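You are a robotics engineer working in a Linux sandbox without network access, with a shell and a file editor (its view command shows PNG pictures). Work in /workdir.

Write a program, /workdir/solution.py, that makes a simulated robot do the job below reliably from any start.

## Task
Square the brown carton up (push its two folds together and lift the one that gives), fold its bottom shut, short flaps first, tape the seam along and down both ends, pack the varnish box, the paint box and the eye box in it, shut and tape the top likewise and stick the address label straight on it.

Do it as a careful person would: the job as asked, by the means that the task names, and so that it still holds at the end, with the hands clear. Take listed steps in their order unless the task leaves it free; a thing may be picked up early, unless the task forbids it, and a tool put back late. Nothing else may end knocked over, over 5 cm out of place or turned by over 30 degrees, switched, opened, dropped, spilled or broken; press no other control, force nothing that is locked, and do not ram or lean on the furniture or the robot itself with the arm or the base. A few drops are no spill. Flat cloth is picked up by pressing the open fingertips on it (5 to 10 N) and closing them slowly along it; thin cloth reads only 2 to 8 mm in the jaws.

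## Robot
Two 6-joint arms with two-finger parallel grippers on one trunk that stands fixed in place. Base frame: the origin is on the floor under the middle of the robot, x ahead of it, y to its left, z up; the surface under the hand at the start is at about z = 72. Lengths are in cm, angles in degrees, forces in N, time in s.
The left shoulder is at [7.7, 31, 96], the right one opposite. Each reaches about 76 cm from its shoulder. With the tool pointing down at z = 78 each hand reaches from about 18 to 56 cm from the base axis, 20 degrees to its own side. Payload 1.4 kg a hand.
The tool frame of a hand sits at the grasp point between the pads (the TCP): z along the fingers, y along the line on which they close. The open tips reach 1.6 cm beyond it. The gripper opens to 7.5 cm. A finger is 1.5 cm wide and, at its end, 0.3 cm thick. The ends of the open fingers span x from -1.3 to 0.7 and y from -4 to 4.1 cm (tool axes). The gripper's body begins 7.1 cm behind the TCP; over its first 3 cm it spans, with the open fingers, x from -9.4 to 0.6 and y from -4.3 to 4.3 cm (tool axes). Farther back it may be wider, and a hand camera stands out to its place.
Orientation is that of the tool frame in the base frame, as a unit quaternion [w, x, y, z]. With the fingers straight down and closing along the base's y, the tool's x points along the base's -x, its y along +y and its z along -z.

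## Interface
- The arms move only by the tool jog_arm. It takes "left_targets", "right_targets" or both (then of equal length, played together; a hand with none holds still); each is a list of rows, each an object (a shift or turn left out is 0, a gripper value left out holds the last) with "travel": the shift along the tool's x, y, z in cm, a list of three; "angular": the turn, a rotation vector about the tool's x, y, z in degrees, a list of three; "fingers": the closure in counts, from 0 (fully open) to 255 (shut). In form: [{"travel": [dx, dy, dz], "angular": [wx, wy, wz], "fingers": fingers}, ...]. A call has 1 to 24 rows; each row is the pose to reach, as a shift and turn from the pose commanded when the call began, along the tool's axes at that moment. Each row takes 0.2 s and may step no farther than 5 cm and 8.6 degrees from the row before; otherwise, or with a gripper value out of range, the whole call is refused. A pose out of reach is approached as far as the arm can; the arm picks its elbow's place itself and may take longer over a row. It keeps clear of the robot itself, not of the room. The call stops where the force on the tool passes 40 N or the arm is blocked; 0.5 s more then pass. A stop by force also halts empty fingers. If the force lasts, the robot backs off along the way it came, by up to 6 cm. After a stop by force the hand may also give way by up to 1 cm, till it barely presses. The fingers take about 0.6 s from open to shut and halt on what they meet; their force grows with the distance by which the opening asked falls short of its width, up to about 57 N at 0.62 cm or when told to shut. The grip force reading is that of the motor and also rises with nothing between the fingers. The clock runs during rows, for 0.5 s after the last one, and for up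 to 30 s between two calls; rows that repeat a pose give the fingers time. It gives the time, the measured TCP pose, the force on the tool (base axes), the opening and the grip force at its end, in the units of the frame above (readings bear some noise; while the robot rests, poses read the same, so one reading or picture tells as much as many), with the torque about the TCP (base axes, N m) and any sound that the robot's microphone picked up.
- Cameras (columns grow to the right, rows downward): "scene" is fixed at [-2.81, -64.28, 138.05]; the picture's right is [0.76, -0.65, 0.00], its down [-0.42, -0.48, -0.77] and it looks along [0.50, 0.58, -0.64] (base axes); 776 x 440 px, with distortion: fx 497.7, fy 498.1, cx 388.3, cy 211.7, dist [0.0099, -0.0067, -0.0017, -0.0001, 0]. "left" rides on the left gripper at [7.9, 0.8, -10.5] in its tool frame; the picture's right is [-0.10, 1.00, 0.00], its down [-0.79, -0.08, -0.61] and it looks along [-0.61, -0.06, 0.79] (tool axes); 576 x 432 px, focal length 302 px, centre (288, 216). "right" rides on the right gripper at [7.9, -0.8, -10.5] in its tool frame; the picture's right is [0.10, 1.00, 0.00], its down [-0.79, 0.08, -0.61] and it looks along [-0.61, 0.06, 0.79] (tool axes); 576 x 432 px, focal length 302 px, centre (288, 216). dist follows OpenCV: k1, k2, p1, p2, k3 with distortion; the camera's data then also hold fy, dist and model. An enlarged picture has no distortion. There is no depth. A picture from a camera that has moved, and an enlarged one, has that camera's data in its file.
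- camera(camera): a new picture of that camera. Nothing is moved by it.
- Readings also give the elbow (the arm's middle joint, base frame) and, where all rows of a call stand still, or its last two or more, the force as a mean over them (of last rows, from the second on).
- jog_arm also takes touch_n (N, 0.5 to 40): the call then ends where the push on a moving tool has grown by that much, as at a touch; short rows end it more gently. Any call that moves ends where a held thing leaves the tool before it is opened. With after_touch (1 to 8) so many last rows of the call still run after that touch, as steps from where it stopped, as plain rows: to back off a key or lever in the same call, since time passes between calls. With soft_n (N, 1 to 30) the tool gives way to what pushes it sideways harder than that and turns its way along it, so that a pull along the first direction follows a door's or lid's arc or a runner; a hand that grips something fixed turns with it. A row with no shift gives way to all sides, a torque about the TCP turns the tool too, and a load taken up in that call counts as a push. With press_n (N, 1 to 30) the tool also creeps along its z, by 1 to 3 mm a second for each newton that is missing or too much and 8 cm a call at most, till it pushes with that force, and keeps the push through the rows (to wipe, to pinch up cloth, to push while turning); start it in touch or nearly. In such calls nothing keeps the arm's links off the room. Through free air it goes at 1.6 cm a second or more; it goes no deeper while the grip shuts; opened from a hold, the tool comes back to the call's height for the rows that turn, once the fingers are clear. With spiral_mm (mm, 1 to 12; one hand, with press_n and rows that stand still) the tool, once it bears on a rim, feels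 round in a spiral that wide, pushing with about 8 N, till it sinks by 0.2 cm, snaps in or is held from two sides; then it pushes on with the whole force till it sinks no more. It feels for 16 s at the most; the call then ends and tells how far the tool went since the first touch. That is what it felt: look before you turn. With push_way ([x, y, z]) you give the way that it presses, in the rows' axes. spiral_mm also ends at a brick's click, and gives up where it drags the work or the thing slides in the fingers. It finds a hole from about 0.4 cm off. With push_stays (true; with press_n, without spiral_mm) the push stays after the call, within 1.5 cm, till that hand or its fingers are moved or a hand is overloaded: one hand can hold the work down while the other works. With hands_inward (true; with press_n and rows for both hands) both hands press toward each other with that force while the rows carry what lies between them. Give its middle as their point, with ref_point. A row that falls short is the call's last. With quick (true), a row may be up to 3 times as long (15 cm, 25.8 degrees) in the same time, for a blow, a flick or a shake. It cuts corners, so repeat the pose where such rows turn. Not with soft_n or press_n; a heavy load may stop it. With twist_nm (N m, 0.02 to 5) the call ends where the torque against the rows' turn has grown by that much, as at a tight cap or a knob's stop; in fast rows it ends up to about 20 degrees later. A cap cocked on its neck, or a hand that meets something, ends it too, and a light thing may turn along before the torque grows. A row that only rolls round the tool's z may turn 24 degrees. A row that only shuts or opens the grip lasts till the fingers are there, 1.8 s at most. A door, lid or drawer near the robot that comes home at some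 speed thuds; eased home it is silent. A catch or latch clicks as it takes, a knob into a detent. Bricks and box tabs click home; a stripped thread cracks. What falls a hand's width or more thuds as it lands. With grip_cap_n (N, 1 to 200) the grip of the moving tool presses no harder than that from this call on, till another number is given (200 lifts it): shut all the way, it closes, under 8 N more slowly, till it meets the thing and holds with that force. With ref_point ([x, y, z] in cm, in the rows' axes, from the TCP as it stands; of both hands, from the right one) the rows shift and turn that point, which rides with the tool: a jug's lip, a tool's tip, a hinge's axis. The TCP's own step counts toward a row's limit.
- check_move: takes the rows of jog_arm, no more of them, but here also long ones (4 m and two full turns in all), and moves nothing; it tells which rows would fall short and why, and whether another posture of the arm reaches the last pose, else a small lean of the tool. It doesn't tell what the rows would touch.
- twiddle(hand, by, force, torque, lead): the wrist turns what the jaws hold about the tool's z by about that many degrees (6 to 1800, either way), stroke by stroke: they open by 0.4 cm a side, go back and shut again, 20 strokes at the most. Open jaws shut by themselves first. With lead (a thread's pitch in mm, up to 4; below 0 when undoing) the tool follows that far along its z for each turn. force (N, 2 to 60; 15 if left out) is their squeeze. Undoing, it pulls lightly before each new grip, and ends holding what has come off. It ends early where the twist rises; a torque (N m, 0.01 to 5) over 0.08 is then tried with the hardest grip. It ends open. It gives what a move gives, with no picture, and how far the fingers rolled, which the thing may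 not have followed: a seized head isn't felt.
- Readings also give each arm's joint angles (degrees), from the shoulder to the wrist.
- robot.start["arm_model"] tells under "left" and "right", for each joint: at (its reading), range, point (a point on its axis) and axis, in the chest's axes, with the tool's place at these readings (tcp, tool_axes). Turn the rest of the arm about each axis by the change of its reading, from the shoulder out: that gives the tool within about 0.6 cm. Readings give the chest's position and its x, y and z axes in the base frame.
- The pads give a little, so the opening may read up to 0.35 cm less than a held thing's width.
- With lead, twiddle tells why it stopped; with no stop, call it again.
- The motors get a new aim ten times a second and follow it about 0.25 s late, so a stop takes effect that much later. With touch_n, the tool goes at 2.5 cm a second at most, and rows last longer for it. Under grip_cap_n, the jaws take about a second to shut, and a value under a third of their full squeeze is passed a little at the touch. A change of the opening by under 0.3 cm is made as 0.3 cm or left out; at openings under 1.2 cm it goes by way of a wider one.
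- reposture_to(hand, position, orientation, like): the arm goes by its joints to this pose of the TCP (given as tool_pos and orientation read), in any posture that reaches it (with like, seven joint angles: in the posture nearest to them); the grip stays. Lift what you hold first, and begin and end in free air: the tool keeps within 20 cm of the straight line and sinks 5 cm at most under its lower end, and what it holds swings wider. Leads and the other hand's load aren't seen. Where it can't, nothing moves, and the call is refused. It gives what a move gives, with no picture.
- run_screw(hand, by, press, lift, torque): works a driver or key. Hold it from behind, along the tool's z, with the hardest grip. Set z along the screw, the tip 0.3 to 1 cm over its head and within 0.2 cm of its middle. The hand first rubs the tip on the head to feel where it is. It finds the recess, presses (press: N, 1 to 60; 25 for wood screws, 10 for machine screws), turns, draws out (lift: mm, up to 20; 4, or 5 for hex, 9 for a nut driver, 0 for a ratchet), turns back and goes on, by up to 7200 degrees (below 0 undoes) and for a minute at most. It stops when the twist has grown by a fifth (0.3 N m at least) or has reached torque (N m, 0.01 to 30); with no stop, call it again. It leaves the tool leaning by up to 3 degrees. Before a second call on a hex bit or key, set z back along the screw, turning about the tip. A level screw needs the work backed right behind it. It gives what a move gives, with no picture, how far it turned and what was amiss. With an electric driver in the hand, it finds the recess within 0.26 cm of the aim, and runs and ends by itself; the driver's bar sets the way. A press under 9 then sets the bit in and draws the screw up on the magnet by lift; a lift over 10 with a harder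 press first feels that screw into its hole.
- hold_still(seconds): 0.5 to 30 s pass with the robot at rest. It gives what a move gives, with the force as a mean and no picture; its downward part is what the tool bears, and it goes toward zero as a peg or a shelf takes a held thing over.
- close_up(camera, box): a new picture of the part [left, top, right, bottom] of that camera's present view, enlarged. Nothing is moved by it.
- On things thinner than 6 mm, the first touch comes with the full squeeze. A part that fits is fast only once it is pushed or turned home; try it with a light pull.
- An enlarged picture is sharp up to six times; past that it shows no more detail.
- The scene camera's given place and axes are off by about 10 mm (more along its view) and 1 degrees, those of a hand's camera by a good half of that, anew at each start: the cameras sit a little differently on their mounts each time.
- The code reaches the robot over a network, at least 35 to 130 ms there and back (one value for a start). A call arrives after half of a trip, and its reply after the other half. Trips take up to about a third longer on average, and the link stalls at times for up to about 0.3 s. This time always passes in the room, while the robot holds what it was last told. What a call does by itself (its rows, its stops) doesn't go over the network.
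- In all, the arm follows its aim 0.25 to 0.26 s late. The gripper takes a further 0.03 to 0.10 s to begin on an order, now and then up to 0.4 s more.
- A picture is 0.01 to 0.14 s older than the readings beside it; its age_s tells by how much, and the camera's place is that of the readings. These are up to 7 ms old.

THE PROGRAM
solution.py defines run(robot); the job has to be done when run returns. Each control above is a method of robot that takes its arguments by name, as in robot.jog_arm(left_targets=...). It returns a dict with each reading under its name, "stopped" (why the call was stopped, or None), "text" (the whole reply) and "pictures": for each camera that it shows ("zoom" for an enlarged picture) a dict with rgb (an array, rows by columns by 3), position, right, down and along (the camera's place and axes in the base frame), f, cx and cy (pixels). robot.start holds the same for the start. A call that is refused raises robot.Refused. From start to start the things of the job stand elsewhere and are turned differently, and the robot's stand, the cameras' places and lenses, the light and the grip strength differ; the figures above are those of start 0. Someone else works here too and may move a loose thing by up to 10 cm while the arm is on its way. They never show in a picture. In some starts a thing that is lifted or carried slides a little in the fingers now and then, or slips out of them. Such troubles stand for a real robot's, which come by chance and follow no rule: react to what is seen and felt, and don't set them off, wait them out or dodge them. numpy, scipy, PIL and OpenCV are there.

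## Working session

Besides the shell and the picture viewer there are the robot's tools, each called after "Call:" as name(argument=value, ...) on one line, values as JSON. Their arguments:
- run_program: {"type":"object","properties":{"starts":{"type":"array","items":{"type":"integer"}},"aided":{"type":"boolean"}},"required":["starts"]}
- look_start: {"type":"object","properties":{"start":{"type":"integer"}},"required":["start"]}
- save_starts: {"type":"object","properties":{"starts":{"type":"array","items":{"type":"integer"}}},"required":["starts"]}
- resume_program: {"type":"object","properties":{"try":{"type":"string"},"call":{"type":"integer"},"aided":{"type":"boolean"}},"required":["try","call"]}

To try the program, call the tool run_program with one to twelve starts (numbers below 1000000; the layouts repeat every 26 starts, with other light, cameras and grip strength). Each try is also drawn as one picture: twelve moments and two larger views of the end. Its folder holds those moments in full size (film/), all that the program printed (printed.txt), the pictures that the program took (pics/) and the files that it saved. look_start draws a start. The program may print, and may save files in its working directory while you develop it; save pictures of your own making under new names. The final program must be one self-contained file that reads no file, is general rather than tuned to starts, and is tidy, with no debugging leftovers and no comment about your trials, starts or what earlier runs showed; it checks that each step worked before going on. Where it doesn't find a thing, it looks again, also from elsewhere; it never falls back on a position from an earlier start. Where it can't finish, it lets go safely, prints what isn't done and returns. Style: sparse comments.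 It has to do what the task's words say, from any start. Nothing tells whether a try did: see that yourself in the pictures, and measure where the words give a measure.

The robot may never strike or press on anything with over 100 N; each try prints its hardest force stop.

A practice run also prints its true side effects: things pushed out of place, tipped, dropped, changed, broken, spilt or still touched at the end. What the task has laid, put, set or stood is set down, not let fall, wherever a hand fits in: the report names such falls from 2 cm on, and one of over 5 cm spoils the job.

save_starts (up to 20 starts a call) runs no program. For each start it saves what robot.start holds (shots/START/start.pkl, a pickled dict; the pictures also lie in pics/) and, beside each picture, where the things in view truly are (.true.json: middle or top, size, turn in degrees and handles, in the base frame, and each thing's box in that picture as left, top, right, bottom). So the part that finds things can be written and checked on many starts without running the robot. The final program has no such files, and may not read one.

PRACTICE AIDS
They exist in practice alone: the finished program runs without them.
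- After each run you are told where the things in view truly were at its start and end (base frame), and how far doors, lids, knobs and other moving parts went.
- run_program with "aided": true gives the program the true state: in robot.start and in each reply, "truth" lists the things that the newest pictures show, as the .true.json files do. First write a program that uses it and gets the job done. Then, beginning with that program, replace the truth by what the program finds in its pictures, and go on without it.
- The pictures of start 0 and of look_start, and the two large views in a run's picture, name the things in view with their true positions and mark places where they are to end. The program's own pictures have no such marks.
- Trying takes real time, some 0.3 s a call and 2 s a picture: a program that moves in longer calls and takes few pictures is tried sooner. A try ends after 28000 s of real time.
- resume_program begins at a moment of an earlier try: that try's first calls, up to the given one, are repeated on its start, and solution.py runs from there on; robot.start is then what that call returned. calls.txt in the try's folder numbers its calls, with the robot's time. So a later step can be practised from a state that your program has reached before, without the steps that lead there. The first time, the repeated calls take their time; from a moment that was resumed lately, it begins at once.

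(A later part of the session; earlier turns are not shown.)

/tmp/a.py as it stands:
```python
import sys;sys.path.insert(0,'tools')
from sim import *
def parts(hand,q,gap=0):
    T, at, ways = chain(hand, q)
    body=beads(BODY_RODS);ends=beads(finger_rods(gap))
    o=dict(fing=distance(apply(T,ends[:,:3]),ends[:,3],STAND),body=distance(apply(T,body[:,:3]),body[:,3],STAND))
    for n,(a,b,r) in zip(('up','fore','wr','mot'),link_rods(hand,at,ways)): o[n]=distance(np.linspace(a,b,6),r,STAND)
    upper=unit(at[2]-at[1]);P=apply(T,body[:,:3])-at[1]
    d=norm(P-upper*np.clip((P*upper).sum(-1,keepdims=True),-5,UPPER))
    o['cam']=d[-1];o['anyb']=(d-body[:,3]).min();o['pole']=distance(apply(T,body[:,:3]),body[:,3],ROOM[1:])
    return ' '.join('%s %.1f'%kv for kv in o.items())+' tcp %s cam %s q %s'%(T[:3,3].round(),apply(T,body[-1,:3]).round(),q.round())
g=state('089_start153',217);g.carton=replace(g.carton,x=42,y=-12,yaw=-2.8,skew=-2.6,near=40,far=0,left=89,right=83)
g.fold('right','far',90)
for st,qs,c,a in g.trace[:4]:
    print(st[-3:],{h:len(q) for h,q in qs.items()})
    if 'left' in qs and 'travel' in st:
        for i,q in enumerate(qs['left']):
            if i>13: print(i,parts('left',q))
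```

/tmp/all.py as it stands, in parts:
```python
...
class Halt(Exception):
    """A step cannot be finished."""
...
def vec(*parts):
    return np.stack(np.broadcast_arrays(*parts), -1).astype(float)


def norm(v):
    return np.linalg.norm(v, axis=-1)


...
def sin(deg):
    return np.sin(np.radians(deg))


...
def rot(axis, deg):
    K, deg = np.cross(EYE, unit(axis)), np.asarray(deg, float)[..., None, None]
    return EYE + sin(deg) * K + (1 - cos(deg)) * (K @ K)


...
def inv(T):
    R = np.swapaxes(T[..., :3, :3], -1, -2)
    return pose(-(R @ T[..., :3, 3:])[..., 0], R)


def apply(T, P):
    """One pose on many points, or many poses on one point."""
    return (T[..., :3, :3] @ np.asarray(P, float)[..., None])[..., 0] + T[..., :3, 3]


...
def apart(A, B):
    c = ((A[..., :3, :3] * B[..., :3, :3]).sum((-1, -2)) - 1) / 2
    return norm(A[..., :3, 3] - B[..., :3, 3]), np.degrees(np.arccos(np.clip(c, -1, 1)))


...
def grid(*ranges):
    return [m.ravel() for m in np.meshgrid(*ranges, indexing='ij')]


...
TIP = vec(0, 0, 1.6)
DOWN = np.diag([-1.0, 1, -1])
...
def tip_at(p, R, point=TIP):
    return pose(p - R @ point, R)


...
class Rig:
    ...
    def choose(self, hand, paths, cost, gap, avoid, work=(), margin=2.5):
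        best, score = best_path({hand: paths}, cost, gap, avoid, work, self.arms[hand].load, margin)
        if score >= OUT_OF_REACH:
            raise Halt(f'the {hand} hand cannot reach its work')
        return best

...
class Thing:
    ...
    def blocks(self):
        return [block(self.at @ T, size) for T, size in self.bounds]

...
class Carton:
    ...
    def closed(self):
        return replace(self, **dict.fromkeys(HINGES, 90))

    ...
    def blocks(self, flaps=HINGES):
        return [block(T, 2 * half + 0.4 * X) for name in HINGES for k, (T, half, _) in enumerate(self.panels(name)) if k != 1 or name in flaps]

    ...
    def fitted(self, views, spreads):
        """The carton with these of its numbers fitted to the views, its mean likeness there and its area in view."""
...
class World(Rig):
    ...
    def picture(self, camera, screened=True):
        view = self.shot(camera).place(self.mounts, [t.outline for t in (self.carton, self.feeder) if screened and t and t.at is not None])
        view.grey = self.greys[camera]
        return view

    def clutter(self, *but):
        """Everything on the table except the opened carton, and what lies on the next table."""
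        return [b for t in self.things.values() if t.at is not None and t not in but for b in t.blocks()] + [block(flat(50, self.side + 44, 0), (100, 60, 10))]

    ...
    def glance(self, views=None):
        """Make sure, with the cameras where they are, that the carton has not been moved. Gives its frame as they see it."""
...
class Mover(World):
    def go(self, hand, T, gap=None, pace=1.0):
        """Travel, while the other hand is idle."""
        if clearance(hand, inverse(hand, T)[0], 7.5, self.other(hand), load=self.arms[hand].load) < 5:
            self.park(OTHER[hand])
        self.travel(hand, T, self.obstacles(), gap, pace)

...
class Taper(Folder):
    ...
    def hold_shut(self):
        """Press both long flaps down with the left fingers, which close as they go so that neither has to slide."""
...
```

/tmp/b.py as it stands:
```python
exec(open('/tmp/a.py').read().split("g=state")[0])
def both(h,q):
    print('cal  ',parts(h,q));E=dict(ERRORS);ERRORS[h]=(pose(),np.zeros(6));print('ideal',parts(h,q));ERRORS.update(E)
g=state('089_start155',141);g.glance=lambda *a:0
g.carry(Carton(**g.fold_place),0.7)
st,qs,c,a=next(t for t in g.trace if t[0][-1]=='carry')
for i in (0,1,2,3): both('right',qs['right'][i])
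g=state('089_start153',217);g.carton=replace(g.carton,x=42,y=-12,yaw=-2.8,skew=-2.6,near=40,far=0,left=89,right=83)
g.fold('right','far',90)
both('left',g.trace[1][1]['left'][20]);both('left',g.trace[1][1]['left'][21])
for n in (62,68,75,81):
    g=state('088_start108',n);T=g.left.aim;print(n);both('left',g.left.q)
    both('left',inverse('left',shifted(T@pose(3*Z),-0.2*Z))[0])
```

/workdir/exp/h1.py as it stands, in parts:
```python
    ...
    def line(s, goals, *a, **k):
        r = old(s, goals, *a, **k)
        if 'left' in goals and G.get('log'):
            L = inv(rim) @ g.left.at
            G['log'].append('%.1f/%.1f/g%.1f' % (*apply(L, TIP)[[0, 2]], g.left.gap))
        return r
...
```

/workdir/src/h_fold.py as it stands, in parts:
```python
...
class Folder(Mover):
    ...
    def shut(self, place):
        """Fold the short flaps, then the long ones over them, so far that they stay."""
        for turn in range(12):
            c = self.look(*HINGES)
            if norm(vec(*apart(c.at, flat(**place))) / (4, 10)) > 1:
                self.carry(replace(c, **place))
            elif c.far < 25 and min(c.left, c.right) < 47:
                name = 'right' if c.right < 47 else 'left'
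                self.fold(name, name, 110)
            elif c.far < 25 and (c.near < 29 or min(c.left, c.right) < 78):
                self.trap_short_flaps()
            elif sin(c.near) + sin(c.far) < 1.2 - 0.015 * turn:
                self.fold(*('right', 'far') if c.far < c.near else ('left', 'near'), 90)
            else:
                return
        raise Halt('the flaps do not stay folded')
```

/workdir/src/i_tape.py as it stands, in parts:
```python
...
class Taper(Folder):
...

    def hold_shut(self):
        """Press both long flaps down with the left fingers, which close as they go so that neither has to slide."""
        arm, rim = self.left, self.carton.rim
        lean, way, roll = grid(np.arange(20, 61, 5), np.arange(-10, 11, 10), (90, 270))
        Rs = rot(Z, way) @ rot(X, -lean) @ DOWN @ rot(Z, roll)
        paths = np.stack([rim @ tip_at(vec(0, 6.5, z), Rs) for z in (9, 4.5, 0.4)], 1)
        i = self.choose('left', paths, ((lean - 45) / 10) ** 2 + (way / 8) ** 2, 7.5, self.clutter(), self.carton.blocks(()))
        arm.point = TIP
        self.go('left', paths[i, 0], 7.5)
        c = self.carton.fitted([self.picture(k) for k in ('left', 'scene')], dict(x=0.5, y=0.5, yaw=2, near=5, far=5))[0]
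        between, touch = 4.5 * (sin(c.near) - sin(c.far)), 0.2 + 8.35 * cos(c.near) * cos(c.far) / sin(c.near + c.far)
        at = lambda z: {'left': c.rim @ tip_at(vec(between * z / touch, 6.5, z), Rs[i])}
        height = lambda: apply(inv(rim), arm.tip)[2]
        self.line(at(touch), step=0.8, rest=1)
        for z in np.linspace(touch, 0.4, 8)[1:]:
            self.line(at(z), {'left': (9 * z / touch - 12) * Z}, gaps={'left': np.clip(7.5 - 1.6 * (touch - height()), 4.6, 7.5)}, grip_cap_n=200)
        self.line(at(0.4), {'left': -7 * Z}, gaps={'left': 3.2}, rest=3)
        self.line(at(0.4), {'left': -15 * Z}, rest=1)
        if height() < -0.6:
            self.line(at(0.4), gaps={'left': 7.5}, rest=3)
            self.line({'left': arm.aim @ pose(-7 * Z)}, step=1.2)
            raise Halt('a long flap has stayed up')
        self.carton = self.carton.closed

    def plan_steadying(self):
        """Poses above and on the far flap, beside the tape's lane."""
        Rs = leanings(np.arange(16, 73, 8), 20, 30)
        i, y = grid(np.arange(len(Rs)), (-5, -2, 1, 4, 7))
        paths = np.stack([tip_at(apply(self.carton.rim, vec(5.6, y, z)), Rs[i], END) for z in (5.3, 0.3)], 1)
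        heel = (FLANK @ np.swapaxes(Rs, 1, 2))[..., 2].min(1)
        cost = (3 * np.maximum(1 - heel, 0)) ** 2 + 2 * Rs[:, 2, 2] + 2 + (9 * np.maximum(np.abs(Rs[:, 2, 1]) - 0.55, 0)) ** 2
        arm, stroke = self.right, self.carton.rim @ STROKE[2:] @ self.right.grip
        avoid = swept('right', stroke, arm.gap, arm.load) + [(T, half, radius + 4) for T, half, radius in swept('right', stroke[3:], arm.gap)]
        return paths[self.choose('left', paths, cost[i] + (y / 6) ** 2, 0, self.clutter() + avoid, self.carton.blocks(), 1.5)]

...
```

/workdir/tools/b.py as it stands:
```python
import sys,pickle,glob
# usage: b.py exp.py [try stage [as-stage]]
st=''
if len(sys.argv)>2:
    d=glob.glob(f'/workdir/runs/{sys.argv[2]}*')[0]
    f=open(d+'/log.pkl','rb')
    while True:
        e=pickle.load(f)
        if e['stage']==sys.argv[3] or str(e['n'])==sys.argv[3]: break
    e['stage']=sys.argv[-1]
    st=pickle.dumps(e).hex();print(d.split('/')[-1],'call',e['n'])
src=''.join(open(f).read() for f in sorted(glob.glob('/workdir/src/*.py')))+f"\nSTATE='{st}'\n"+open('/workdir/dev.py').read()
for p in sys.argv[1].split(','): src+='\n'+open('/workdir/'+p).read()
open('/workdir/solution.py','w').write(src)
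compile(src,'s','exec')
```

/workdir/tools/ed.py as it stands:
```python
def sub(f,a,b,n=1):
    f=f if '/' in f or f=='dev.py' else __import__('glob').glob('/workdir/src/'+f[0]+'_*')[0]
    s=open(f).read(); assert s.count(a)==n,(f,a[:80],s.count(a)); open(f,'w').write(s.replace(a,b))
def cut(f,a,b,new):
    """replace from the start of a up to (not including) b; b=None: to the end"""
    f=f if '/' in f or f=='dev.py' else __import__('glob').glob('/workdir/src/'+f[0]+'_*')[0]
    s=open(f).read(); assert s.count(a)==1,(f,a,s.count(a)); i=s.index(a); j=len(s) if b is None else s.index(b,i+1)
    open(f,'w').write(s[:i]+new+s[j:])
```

View /tmp/m.png

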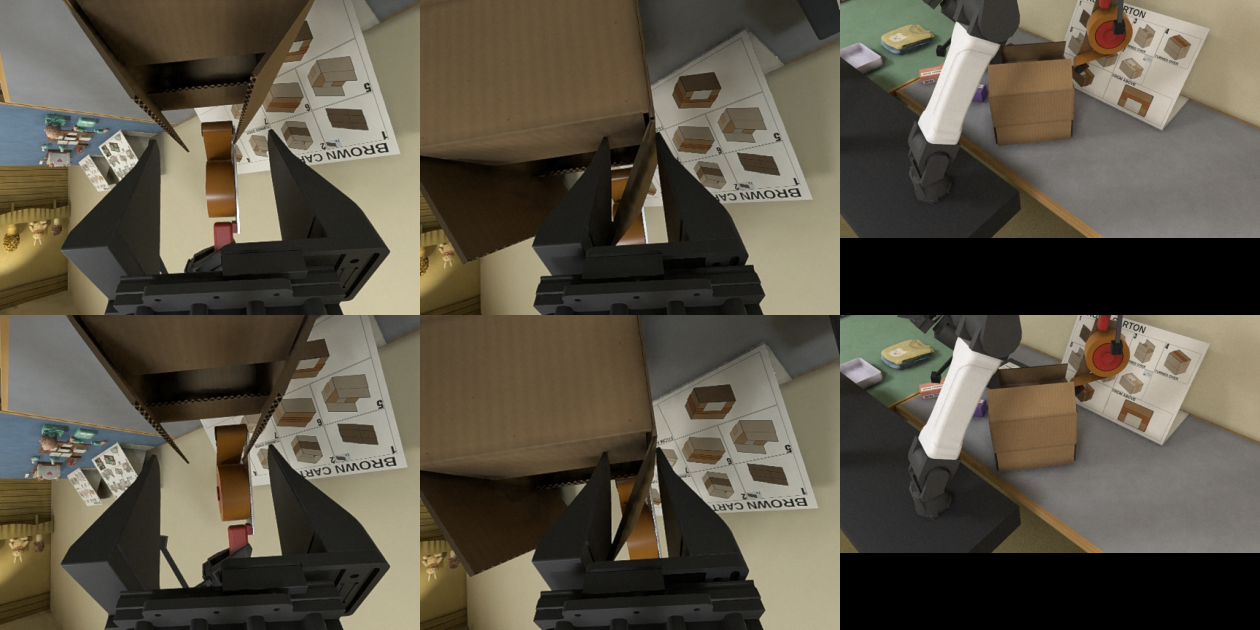

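```bash
cd /workdir && for f in runs/088*/out.txt runs/089*/out.txt; do echo $f | cut -d/ -f2; grep -A1 "seen tape gun True" $f | grep SEEN | sed -E 's/.*skew [-0-9.]+ (n[0-9]+ f[0-9]+).*up [-0-9.]+ /   \1 /'; done | awk '/^0/{printf "\n%s", $0; next}{printf " |%s", $0}' | sed -E 's/ +/ /g; s/ [BT][lr]=[0-9]+//g; s/Bb=9[01] Bf=9[01]//g' | cut -c1-200; echo; grep -B12 -A3 "^  tape place" runs/089_start135/out.txt | cut -c1-170 | head -40
```

```text
088_start104 | n37 f43 Bb=42 Bf=34 | n54 f53  | n40 f45 Tb=38 Tf=44
088_start108 | n37 f42 Bb=41 Bf=35 | n43 f43 Tb=40 Tf=43
088_start109 | n40 f51 Bb=49 Bf=38 | n39 f42 Tb=39 Tf=40
088_start110 | n41 f44 Bb=44 Bf=39 | n42 f43 Tb=39 Tf=41
088_start112 | n42 f48 Bb=47 Bf=41 | n39 f44 Tb=37 Tf=44
088_start113 | n34 f40 Bb=40 Bf=31 | n37 f43 Tb=36 Tf=41
088_start114 | n39 f39 Bb=40 Bf=35 | n41 f45 Bb=90 Tb=39 Tf=42
088_start118
088_start119 | n40 f47 Bb=45 Bf=39 | n41 f43 Tb=37 Tf=43
088_start123 | n34 f40 Bb=40 Bf=32 | n43 f45 Tb=39 Tf=43
088_start125 | n42 f44 Bb=43 Bf=38 | n45 f45 Tb=40 Tf=44
088_start126
089_start110 | n32 f44 Bb=43 Bf=31 | n41 f44 Tb=39 Tf=42
089_start118 | n42 f45 Bb=44 Bf=36 | n49 f45 Tb=42 Tf=44 | n90 f90 Tb=90 Tf=90
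089_start123 | n31 f44 Bb=43 Bf=30 | n41 f43 Bb=90 Tb=37 Tf=42
089_start126 | n34 f44 Bb=42 Bf=31 | n37 f46 Tb=37 Tf=43
089_start135 | n34 f40 Bb=39 Bf=31
089_start137 | n34 f43 Bb=42 Bf=32 | n39 f45 Tb=37 Tf=43
089_start142 | n34 f44 Bb=43 Bf=31 | n42 f44 Tb=39 Tf=44
089_start146 | n34 f41 Bb=40 Bf=32
089_start150 | n36 f42 Bb=41 Bf=33 | n41 f44 Tb=37 Tf=43
089_start153 | n33 f43 Bb=43 Bf=32 | n38 f44 Tb=37 Tf=44
089_start154 | n40 f41 Bb=41 Bf=35 | n40 f41 Tb=38 Tf=39 | n38 f44 Tb=37 Tf=42
089_start155 | n34 f45 Bb=44 Bf=32 | n42 f44 Bb=90 Tb=38 Tf=43

== seal1 call 224 t 436.9
229 SEEN (39.9 -18.9) yaw -5.5 skew 0.3 n1 f1 l1 r1 like 0.95/1724 | TRUE (39.8 -18.8 z84.6) yaw -5.0 skew -0.3 up -1.00 
229 > fold right right 110
249 SEEN (39.7 -19.0) yaw -4.2 skew -2.3 n1 f-0 l0 r55 like 0.93/1746 | TRUE (39.8 -19.1 z84.6) yaw -3.9 skew -2.7 up -1.00 Br=53
249 > fold left left 110
275 SEEN (39.8 -16.7) yaw -3.7 skew -2.8 n-0 f-1 l64 r54 like 0.91/1627 | TRUE (39.8 -16.8 z84.6) yaw -3.5 skew -2.8 up -1.00 Bl=64 Br=53
275 > trap_short_flaps
  flank 60 [-9.62  3.38  6.85] [-0.26 -0.46 -0.85] [1.23 0.84]
305 SEEN (42.8 -17.1) yaw -6.7 skew -2.3 n42 f-0 l89 r81 like 0.95/1712 | TRUE (42.8 -17.2 z84.6) yaw -6.1 skew -2.5 up -1.00 Bf=39 Bl=88 Br=83
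305 SEEN (42.8 -17.1) yaw -6.5 skew -2.5 n42 f-0 l88 r83 like 0.95/1713 | TRUE (42.8 -17.2 z84.6) yaw -6.1 skew -2.5 up -1.00 Bf=39 Bl=88 Br=83
305 > fold right far 90
326 SEEN (42.6 -17.2) yaw -8.5 skew -1.1 n34 f39 l85 r86 like 0.91/1477 | TRUE (42.8 -17.3 z84.6) yaw -8.6 skew -0.3 up -1.00 Bb=39 Bf=31 Bl=86 Br=86
  tape place 45.0 -19.0 43.0
326 > carry (45.0 -19.0) yaw 43.0 skew -1.1 n34 f39 l85 r86
331 SEEN (42.8 -17.3) yaw -8.3 skew -1.1 n34 f39 l85 r86 like 0.94/883 | TRUE (42.8 -17.3 z84.6) yaw -8.6 skew -0.3 up -1.00 Bb=39 Bf=31 Bl=86 Br=86
342 SEEN (45.0 -18.9) yaw 42.7 skew -0.8 n34 f40 l84 r86 like 0.93/1409 | TRUE (44.9 -19.0 z84.6) yaw 42.6 skew -0.3 up -1.00 Bb=39 Bf=31 Bl=86 Br=86
```

```bash
cd /workdir && for f in runs/088*/out.txt runs/089*/out.txt; do echo $f | cut -d/ -f2; sed -n '/== seal1/,/tape place/p' $f | grep -A3 "> trap\|> fold [a-z]* \(far\|near\)" | grep "SEEN\|> trap\|> fold" | sed -E 's/.*TRUE.*skew ([-0-9.]+) up [-0-9.]+ /   s\1 /; s/^[0-9]+ > (trap|fold [a-z]+ [a-z]+).*/ \1/' | uniq; done | awk '/^0/{printf "\n%s", $0; next}{printf " |%s", $0}' | sed -E 's/ +/ /g' | cut -c1-260; echo; grep -c "" /tmp/dry_all.txt; grep "TROUBLE\|CRASH\|HALT" /tmp/dry_all.txt
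```

```text
088_start104 | trap | s-2.6 Bf=41 Bl=88 Br=83 | fold right far | s-0.2 Bb=44 Bf=34 Bl=86 Br=86
088_start108 | trap | s-2.6 Bf=42 Bl=88 Br=83 | fold right far | s-0.6 Bb=42 Bf=35 Bl=86 Br=87
088_start109 | trap | s-2.5 Bf=37 Bl=88 Br=82 | fold right far | s-0.6 Bb=42 Bf=30 Bl=86 Br=87 | trap | s0.5 Bb=50 Bf=38 Bl=87 Br=86
088_start110 | trap | s-2.5 Bf=39 Bl=88 Br=83 | fold right far | s-0.7 Bb=44 Bf=31 Bl=86 Br=87 | trap
088_start112 | trap | s-2.5 Bf=40 Bl=88 Br=83 | fold right far | s-0.6 Bb=43 Bf=32 Bl=86 Br=87 | trap | s-0.2 Bb=48 Bf=42 Bl=87 Br=87
088_start113 | trap | s-2.5 Bf=38 Bl=88 Br=83 | fold right far | s-0.6 Bb=40 Bf=31 Bl=85 Br=86
088_start114 | trap | s-2.5 Bf=42 Bl=88 Br=83 | fold right far | s-0.3 Bb=41 Bf=35 Bl=86 Br=86
088_start118
088_start119 | trap | s-0.2 Bf=25 Bl=84 Br=83 | trap | s-0.1 Bf=40 Bl=86 Br=86 | fold right far | s-0.5 Bb=45 Bf=39 Bl=86 Br=87
088_start123 | trap | s-2.6 Bf=40 Bl=88 Br=83 | fold right far | s-0.2 Bb=41 Bf=32 Bl=86 Br=86
088_start125 | trap | s-2.4 Bf=43 Bl=88 Br=84 | fold right far | s-0.4 Bb=44 Bf=38 Bl=86 Br=87
088_start126
089_start110 | trap | s-2.5 Bf=39 Bl=88 Br=83 | fold right far | s-0.8 Bb=44 Bf=31 Bl=86 Br=87
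089_start118 | trap | s-2.6 Bf=42 Bl=88 Br=84 | fold right far | s-0.5 Bb=44 Bf=36 Bl=86 Br=87
089_start123 | trap | s-2.5 Bf=38 Bl=88 Br=83 | fold right far | s-0.8 Bb=44 Bf=30 Bl=86 Br=87
089_start126 | trap | s-2.5 Bf=39 Bl=88 Br=83 | fold right far | s-0.5 Bb=43 Bf=31 Bl=86 Br=87
089_start135 | trap | s-2.5 Bf=39 Bl=88 Br=83 | fold right far | s-0.3 Bb=39 Bf=31 Bl=86 Br=86
089_start137 | trap | s-2.5 Bf=40 Bl=88 Br=83 | fold right far | s-0.3 Bb=43 Bf=32 Bl=86 Br=86
089_start142 | trap | s-2.6 Bf=40 Bl=88 Br=83 | fold right far | s-0.6 Bb=44 Bf=31 Bl=86 Br=87
089_start146 | trap | s-2.5 Bf=40 Bl=88 Br=83 | fold right far | s-0.5 Bb=41 Bf=32 Bl=86 Br=86
089_start150 | trap | s-2.6 Bf=40 Bl=88 Br=83 | fold right far | s-0.5 Bb=42 Bf=33 Bl=86 Br=87
089_start153 | trap | s-2.4 Bf=40 Bl=88 Br=83 | fold right far | s-2.4 Bf=40 Bl=88 Br=83 | fold right far | s-2.4 Bf=40 Bl=88 Br=83 | fold right far | s-0.7 Bb=44 Bf=32 Bl=86 Br=87
089_start154 | trap | s-2.5 Bf=42 Bl=88 Br=84 | fold right far | s-0.3 Bb=41 Bf=35 Bl=86 Br=86
089_start155 | trap | s-2.5 Bf=40 Bl=88 Br=83 | fold right far | s-0.8 Bb=45 Bf=32 Bl=86 Br=87

26
```

```bash
cd /workdir && cat > /tmp/e2.py <<'EOF'
from ed import *
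cut('i', "    def hold_shut(self):", "    def plan_steadying", '''    def hold_shut(self):
        """Press both long flaps down with the left fingers, which close along the flaps' arcs so as not to drag the carton."""
        arm, rim = self.left, self.carton.rim
        lean, way, roll = grid(np.arange(20, 61, 5), np.arange(-10, 11, 10), (90, 270))
        Rs = rot(Z, way) @ rot(X, -lean) @ DOWN @ rot(Z, roll)
        paths = np.stack([rim @ tip_at(vec(0, 6.5, z), Rs) for z in (9, 4.5, 0.4)], 1)
        i = self.choose('left', paths, ((lean - 45) / 10) ** 2 + (way / 8) ** 2, 7.5, self.clutter(), self.carton.blocks(()))
        arm.point = TIP
        self.go('left', paths[i, 0], 7.5)
        c = self.carton.fitted([self.picture(k) for k in ('left', 'scene')], dict(x=0.5, y=0.5, yaw=2, near=5, far=5))[0]
        at = lambda z: {'left': c.rim @ tip_at(vec(np.interp(z, (3, 5.5), (0, 3.5 * (sin(c.near) - sin(c.far)))), 6.5, z), Rs[i])}
        height = lambda: apply(inv(rim), arm.tip)[2]
        self.line(at(6.5), step=0.8, rest=1)
        for z in np.arange(6, 0.4, -0.5):
            self.line(at(z), gaps={'left': np.interp(height(), (3.4, 4.5, 5.8), (3.2, 4.7, 7.5))}, grip_cap_n=200)
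            if arm.gap < 3.5:
                break
        self.line(at(0.4), {'left': -8 * Z}, step=0.6)
        self.line(at(0.4), {'left': -15 * Z}, rest=1)
        self.carton = c.closed
        self.glance()

''')
EOF
PYTHONPATH=tools python3 /tmp/e2.py && python3 tools/b.py exp/h1.py 089_start135 358 probe; cat /tmp/dry_all.txt | cut -c1-150 | head -40
```

```text
089_start135 call 358
--- 0 calls 85 rows 241 pics 38 cpu 1
--- 1 calls 85 rows 241 pics 38 cpu 1
--- 2 calls 85 rows 241 pics 38 cpu 1
--- 3 calls 85 rows 241 pics 38 cpu 1
--- 4 calls 85 rows 241 pics 38 cpu 1
--- 5 calls 85 rows 241 pics 38 cpu 1
--- 6 calls 85 rows 241 pics 38 cpu 1
--- 7 calls 85 rows 241 pics 38 cpu 1
--- 8 calls 85 rows 241 pics 38 cpu 1
--- 9 calls 85 rows 241 pics 38 cpu 1
--- 10 calls 85 rows 241 pics 38 cpu 1
--- 11 calls 85 rows 241 pics 38 cpu 1
--- 12 calls 85 rows 241 pics 38 cpu 1
--- 13 calls 85 rows 241 pics 38 cpu 1
--- 14 calls 85 rows 241 pics 38 cpu 1
--- 15 calls 85 rows 241 pics 38 cpu 1
--- 16 calls 85 rows 241 pics 38 cpu 1
--- 17 calls 85 rows 241 pics 38 cpu 1
--- 18 calls 85 rows 241 pics 38 cpu 1
--- 19 calls 85 rows 241 pics 38 cpu 1
--- 20 calls 85 rows 241 pics 38 cpu 1
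--- 21 calls 85 rows 241 pics 38 cpu 1
--- 22 calls 85 rows 241 pics 38 cpu 1
--- 23 calls 85 rows 241 pics 38 cpu 1
--- 24 calls 85 rows 241 pics 38 cpu 1
--- 25 calls 85 rows 241 pics 38 cpu 1
```

Call:
resume_program(try="089_start135", call=358, aided=true)

```text
start 135: the program ran to its end; ended at 836 s after 163 calls; force stops 0; side effects: order gun is still touched; picture: runs/092_start135/film.png
truly, at the start (base frame, cm): varnish box middle [30.2, 0.6, 74.1], turned 90.0 degrees; brown carton inside top [39.6, -29.8, 79.8], turned -92.0 degrees; paint box middle [43.2, -6.7, 73.6], turned -99.0 degrees; eye box middle [48.9, 13.3, 73.4], turned 163.0 degrees; address label middle [55.3, 2.0, 79.5], turned -90.0 degrees; folded yellow t-shirt middle [46.5, 49.5, 75.0], turned -89.0 degrees; folded blue t-shirt middle [45.7, 49.9, 73.0], turned -91.0 degrees; gift tray middle [25.3, 50.0, 73.7], turned -90.0 degrees; brown carton left bottom flap middle [35.7, -26.7, 72.8], turned to 0.0 degrees (shut 90.0, open 0.0); brown carton front bottom flap middle [35.2, -29.7, 72.2], turned to 0.0 degrees (shut 90.0, open 0.0); brown carton left wall middle [44.2, -26.9, 72.8], turned to 2.0 degrees (shut 90.0, open 0.0); brown carton back bottom flap middle [34.7, -44.7, 73.1], turned to 0.0 degrees (shut 90.0, open 0.0); brown carton back wall middle [43.6, -44.9, 73.1], turned to 178.0 degrees (shut 90.0, open 0.0); brown carton left top flap middle [52.6, -27.2, 72.8], turned to 0.0 degrees (shut 90.0, open 0.0); brown carton right bottom flap middle [35.0, -47.7, 72.4], turned to -0.0 degrees (shut 90.0, open 0.0); brown carton front top flap middle [52.9, -30.2, 72.2], turned to 0.0 degrees (shut 90.0, open 0.0)
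truly, at the end (base frame, cm): brown carton middle [32.0, -25.9, 84.6], turned -51.0 degrees; brown carton inside top [38.0, -21.0, 89.1], turned -51.0 degrees; paint box middle [37.7, 20.1, 73.6], turned -31.0 degrees; address label middle [55.3, 2.0, 79.5], turned -90.0 degrees; red tape gun middle [58.8, -34.1, 106.3], turned 100.0 degrees; brown carton left bottom flap middle [33.6, -15.7, 89.5], turned to 87.3 degrees (shut 90.0, open 0.0); brown carton back bottom flap middle [41.6, -18.1, 92.1], turned to 52.0 degrees (shut 90.0, open 0.0); brown carton front bottom flap middle [34.4, -24.0, 92.0], turned to 52.8 degrees (shut 90.0, open 0.0); brown carton left wall middle [31.2, -12.8, 84.6], turned to 89.8 degrees (shut 90.0, open 0.0); brown carton right bottom flap middle [42.3, -26.4, 89.5], turned to 87.2 degrees (shut 90.0, open 0.0); brown carton back wall middle [43.9, -16.2, 84.6], turned to 90.2 degrees (shut 90.0, open 0.0); brown carton right wall middle [44.7, -29.3, 84.6], turned to 89.8 degrees (shut 90.0, open 0.0); brown carton left top flap middle [31.2, -12.7, 76.2], turned to -0.1 degrees (shut 90.0, open 0.0); brown carton front top flap middle [32.1, -25.8, 75.8], turned to 1.1 degrees (shut 90.0, open 0.0); brown carton right top flap middle [44.7, -29.3, 76.2], turned to 0.1 degrees (shut 90.0, open 0.0); leaflet middle [74.2, -32.0, 85.3], turned -90.0 degrees
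truly, parts that move: brown carton left bottom flap turns from 90 (shut) to 0 (open) degrees: 0 at the start, 0 to 144.7 on the way, 87.3 at the end; brown carton front bottom flap turns from 90 (shut) to 0 (open) degrees: 0 at the start, 0 to 90.3 on the way, 52.8 at the end; brown carton left wall turns from 90 (shut) to 0 (open) degrees: 2 at the start, 2 to 89.8 on the way, 89.8 at the end; brown carton back bottom flap turns from 90 (shut) to 0 (open) degrees: 0 at the start, 0 to 90.3 on the way, 52 at the end; brown carton back wall turns from 90 (shut) to 0 (open) degrees: 178 at the start, 90.2 to 178 on the way, 90.2 at the end; brown carton left top flap turns from 90 (shut) to 0 (open) degrees: 0 at the start, -0.1 to 0 on the way, -0.1 at the end; brown carton right bottom flap turns from 90 (shut) to 0 (open) degrees: -0 at the start, -0 to 90 on the way, 87.2 at the end; brown carton front top flap turns from 90 (shut) to 0 (open) degrees: 0 at the start, 0 to 1.6 on the way, 1.1 at the end
```

```bash
cd /workdir && cut -c1-260 runs/092_start135/out.txt | sed -E 's/ (skew|up) [-0-9.]+//g'
```

```text
== probe call 358 t 695.5
361 seen tape gun True [188.14   0.57] err 1.4 -2.5 yaw -0.1
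361 SEEN (44.9 -18.9) yaw 42.5 n34 f40 l84 r86 like 0.97/486 | TRUE (44.9 -19.0 z84.6) yaw 42.6 Bb=39 Bf=31 Bl=86 Br=86
364 SEEN (45.0 -18.8) yaw 42.8 n30 f40 l84 r86 like 0.94/672 | TRUE (44.9 -19.0 z84.6) yaw 42.6 Bb=39 Bf=31 Bl=86 Br=86
379 SEEN (43.4 -20.0) yaw 49.6 n90 f90 l90 r90 like 0.97/815 | TRUE (43.5 -20.2 z84.7) yaw 48.4 Bb=50 Bf=33 Bl=87 Br=87
dx 0.0 -0.3/6.4/g7.5 -0.3/6.1/g7.5 -0.3/5.8/g7.5 -0.2/5.1/g7.5 -0.1/4.8/g6.0 0.0/4.4/g5.3 0.2/4.0/g4.6 0.3/3.8/g4.0 0.4/3.4/g3.7 0.4/3.2/g3.2 0.3/2.4/g3.4 0.6/1.7/g3.4 the carton has been moved
382 SEEN (40.4 -19.4) yaw 43.2 n34 f57 l84 r86 like 0.97/867 | TRUE (40.4 -19.9 z84.9) yaw 38.4 Bb=56 Bf=33 Bl=145 Br=88
385 SEEN (39.9 -20.1) yaw 37.3 n33 f41 l84 r86 like 0.92/599 | TRUE (40.0 -20.1 z84.6) yaw 38.0 Bb=41 Bf=33 Bl=87 Br=87
400 SEEN (39.6 -20.4) yaw 41.5 n90 f90 l90 r90 like 0.95/788 | TRUE (39.7 -20.5 z84.8) yaw 41.2 Bb=59 Bf=33 Bl=87 Br=88
dx 0.8 0.4/6.7/g7.5 0.5/6.1/g7.5 0.4/5.8/g7.5 0.5/5.4/g7.5 0.4/4.7/g6.6 0.5/4.4/g5.1 0.6/4.1/g4.6 0.7/3.8/g4.2 0.7/3.4/g3.7 0.8/3.1/g3.3 1.0/2.4/g3.2 1.6/1.7/g3.2
    403 held (39.8 -20.4 z84.9) yaw 41.3 Bb=59 Bf=33 Bl=87 Br=88
408 SEEN (38.2 -20.8) yaw 40.4 n32 f42 l84 r86 like 0.94/641 | TRUE (38.2 -20.9 z84.6) yaw 40.2 Bb=41 Bf=33 Bl=86 Br=87
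411 SEEN (38.0 -21.0) yaw 39.5 n31 f40 l84 r86 like 0.92/602 | TRUE (38.2 -20.9 z84.6) yaw 40.2 Bb=41 Bf=33 Bl=86 Br=87
429 SEEN (38.1 -21.0) yaw 40.5 n90 f90 l90 r90 like 0.95/804 | TRUE (38.1 -21.1 z84.6) yaw 40.6 Bb=90 Bf=90 Bl=90 Br=90
dx -0.8 -1.2/6.4/g7.5 -1.3/6.3/g7.5 -1.3/6.0/g7.5 -1.2/5.6/g7.5 -1.1/5.2/g7.1 -1.0/5.0/g6.2 -1.1/4.8/g5.7 -1.0/4.6/g5.3 -1.1/4.4/g4.8 -1.1/4.1/g4.5 -1.2/4.0/g4.3 -1.2/3.8/g4.0 -1.3/3.6/g3.7 -1.2/1.2/g3.7 -1.1/0.0/g3.7
    432 held (38.1 -21.1 z84.6) yaw 40.6 Bb=90 Bf=90 Bl=90 Br=90
437 SEEN (38.0 -21.0) yaw 41.0 n48 f49 l84 r86 like 0.94/591 | TRUE (38.1 -21.1 z84.6) yaw 40.4 Bb=48 Bf=49 Bl=87 Br=87
440 SEEN (38.2 -20.9) yaw 40.5 n50 f49 l84 r86 like 0.94/596 | TRUE (38.1 -21.1 z84.6) yaw 40.4 Bb=48 Bf=49 Bl=87 Br=87
457 SEEN (38.5 -20.7) yaw 39.4 n90 f90 l90 r90 like 0.95/804 | TRUE (38.4 -20.6 z84.6) yaw 38.3 Bb=90 Bf=90 Bl=90 Br=90
dx 1.4 1.8/6.4/g7.5 1.8/6.1/g7.5 1.7/5.6/g7.5 1.7/5.3/g7.2 1.6/5.0/g6.4 1.5/4.7/g5.9 1.5/4.4/g5.1 1.5/4.1/g4.6 1.4/3.9/g4.2 1.3/3.7/g3.9 1.2/3.4/g3.6 1.2/3.3/g3.2 1.3/0.4/g3.2 1.1/0.1/g3.2
    460 held (38.4 -20.6 z84.6) yaw 38.3 Bb=90 Bf=90 Bl=90 Br=90
465 SEEN (38.4 -20.5) yaw 38.7 n50 f51 l84 r86 like 0.94/582 | TRUE (38.4 -20.6 z84.6) yaw 38.3 Bb=51 Bf=52 Bl=87 Br=87
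468 SEEN (38.2 -20.6) yaw 38.8 n47 f51 l84 r86 like 0.94/586 | TRUE (38.4 -20.6 z84.6) yaw 38.3 Bb=51 Bf=52 Bl=87 Br=87
485 SEEN (37.8 -20.9) yaw 40.2 n90 f90 l90 r90 like 0.95/796 | TRUE (37.9 -20.9 z84.6) yaw 40.0 Bb=90 Bf=90 Bl=90 Br=90
dx -1.4 -1.8/6.3/g7.5 -1.8/5.9/g7.5 -1.8/5.3/g7.5 -1.7/5.1/g6.5 -1.7/4.8/g6.0 -1.6/4.5/g5.3 -1.7/4.3/g4.7 -1.6/4.1/g4.4 -1.7/4.0/g4.1 -1.8/3.7/g4.1 -1.8/3.5/g3.6 -1.8/3.2/g3.3 -1.7/0.5/g3.3 -1.8/0.1/g3.3
    488 held (37.9 -20.9 z84.6) yaw 40.0 Bb=90 Bf=90 Bl=90 Br=90
493 SEEN (37.8 -20.9) yaw 40.3 n51 f53 l84 r86 like 0.94/567 | TRUE (37.9 -20.9 z84.6) yaw 40.0 Bb=52 Bf=52 Bl=87 Br=87
496 SEEN (38.0 -20.8) yaw 39.5 n53 f51 l84 r86 like 0.94/591 | TRUE (37.9 -20.9 z84.6) yaw 40.0 Bb=52 Bf=52 Bl=87 Br=87
513 SEEN (37.8 -21.0) yaw 40.6 n90 f90 l90 r90 like 0.95/786 | TRUE (38.0 -20.9 z84.6) yaw 39.7 Bb=90 Bf=90 Bl=90 Br=90
dx 0.0 0.4/6.7/g7.5 0.3/6.2/g7.5 0.3/5.5/g7.5 0.3/4.9/g6.8 0.3/4.7/g5.5 0.2/4.5/g5.2 0.0/4.2/g4.7 -0.0/4.0/g4.3 -0.0/3.8/g4.0 -0.1/3.7/g3.7 -0.2/3.4/g3.7 -0.2/3.3/g3.2 -0.2/0.5/g3.2 -0.3/0.1/g3.2
    516 held (38.0 -20.9 z84.6) yaw 39.7 Bb=90 Bf=90 Bl=90 Br=90
521 SEEN (37.9 -20.8) yaw 40.2 n54 f53 l84 r86 like 0.95/584 | TRUE (37.9 -20.9 z84.6) yaw 39.9 Bb=52 Bf=53 Bl=87 Br=87
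== end call 521 t 836.0
```

```bash
cd /workdir && cat > /tmp/e3.py <<'EOF'
from ed import *
sub('i', """        self.carton = c.closed
        self.glance()

""", """        seen = c.closed.fitted([self.picture(k) for k in ('left', 'scene')], dict(x=1.5, y=1.5, yaw=4))[0]
        if not -0.6 < height() < 0.9 or norm(vec(*apart(seen.at, c.at)) / (1.8, 7)) > 1:
            self.line(at(0.4))
            self.line(at(9), step=1.2)
            raise Halt('a long flap has stayed up')
        self.carton = seen

""")
sub('h', "< 1.2 - 0.015 * turn:", "< 1.33 - 0.012 * turn:")
EOF
PYTHONPATH=tools python3 /tmp/e3.py && cat tools/dry.py
```

```text
"""dry.py layouts [v]: kinematic dry run of solution.py (hands go exactly to their aims) to catch Halts."""
import os;os.environ['OMP_NUM_THREADS']=os.environ['OPENBLAS_NUM_THREADS']='1'
import sys,pickle,json,glob,traceback,time,types
from multiprocessing import Pool
src=open('/workdir/solution.py').read()
def one(s):
    start=pickle.load(open(f'/workdir/shots/{s}/start.pkl','rb'));start.pop('truth',None)
    os.makedirs(f'/tmp/dry{s}',exist_ok=True);os.chdir(f'/tmp/dry{s}')
    for f in glob.glob('*'): os.remove(f)
    mod=types.ModuleType('sol');sys.modules['sol']=mod;M=vars(mod);M['DRY']=True;exec(compile(src,'/workdir/solution.py','exec'),M)
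    n=[0,0,0];np=M['np']
    def call(self,name,**a):
        n[0]+=1;M['G']['n']+=1;n[1]+=len(a.get('left_targets') or a.get('right_targets') or [])
        for h,arm in self.arms.items():
            arm.angles=arm.q
            for r in a.get(h+'_targets',[]):
                if 'fingers' in r: arm.gap=max(7.5*(1-r['fingers']/255),arm.held.width if arm.held else M['G'].get('width',0))
        M['G']['width']=0
        return dict(stopped=None,text='')
    M['Rig'].call=call
    def picture(self,*a,**k):
        n[2]+=1;return types.SimpleNamespace(grey=0)
    M['World'].picture=picture
    old=M['Mover'].still_there
    og=M['Rig'].grip
    def still(self,hand,thing): n[2]+=2;M['G'].update({'thing':thing} if hasattr(thing,'width') else {});return True
    def grip(self,hand,gap,*a,**k):
        if gap==0 and 'thing' in M['G']: M['G']['width']=M['G'].pop('thing').width
        return og(self,hand,gap,*a,**k)
    M['Mover'].still_there=still;M['Rig'].grip=grip
    def survey(g):
        F,g.edge,g.side=pickle.load(open('/workdir/cache/layouts.pkl','rb'))[s]
        for k,T in F.items(): g.things[k].at=T@M['pose']((0,-7.5*(k=='flat carton'),0))
        for a in g.arms.values(): a.angles=M['REST'];a.restart()
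    M['World'].survey=survey
    for k,f in M.get('DRY_PATCHES',{}).items(): setattr(M['Job'],k,f)
    t=time.time()
    M['run'](types.SimpleNamespace(start=start,Refused=Exception))
    out=open('out.txt').read().splitlines()
    if len(sys.argv)<3: out=[l for l in out if l.startswith(('  score','  lack','HALT','TROUBLE','CRASH')) and 'ZeroDiv' not in l or 'slide' in l]
    return f'--- {s} calls {n[0]} rows {n[1]} pics {n[2]} cpu {time.time()-t:.0f}\n'+'\n'.join(l[:220] for l in out)
L=range(26) if sys.argv[1]=='all' else [int(x)%26 for x in sys.argv[1].split(',')]
with Pool(2,maxtasksperchild=1) as p:
    for r in p.imap(one,L): print(r.strip(),flush=True)
```

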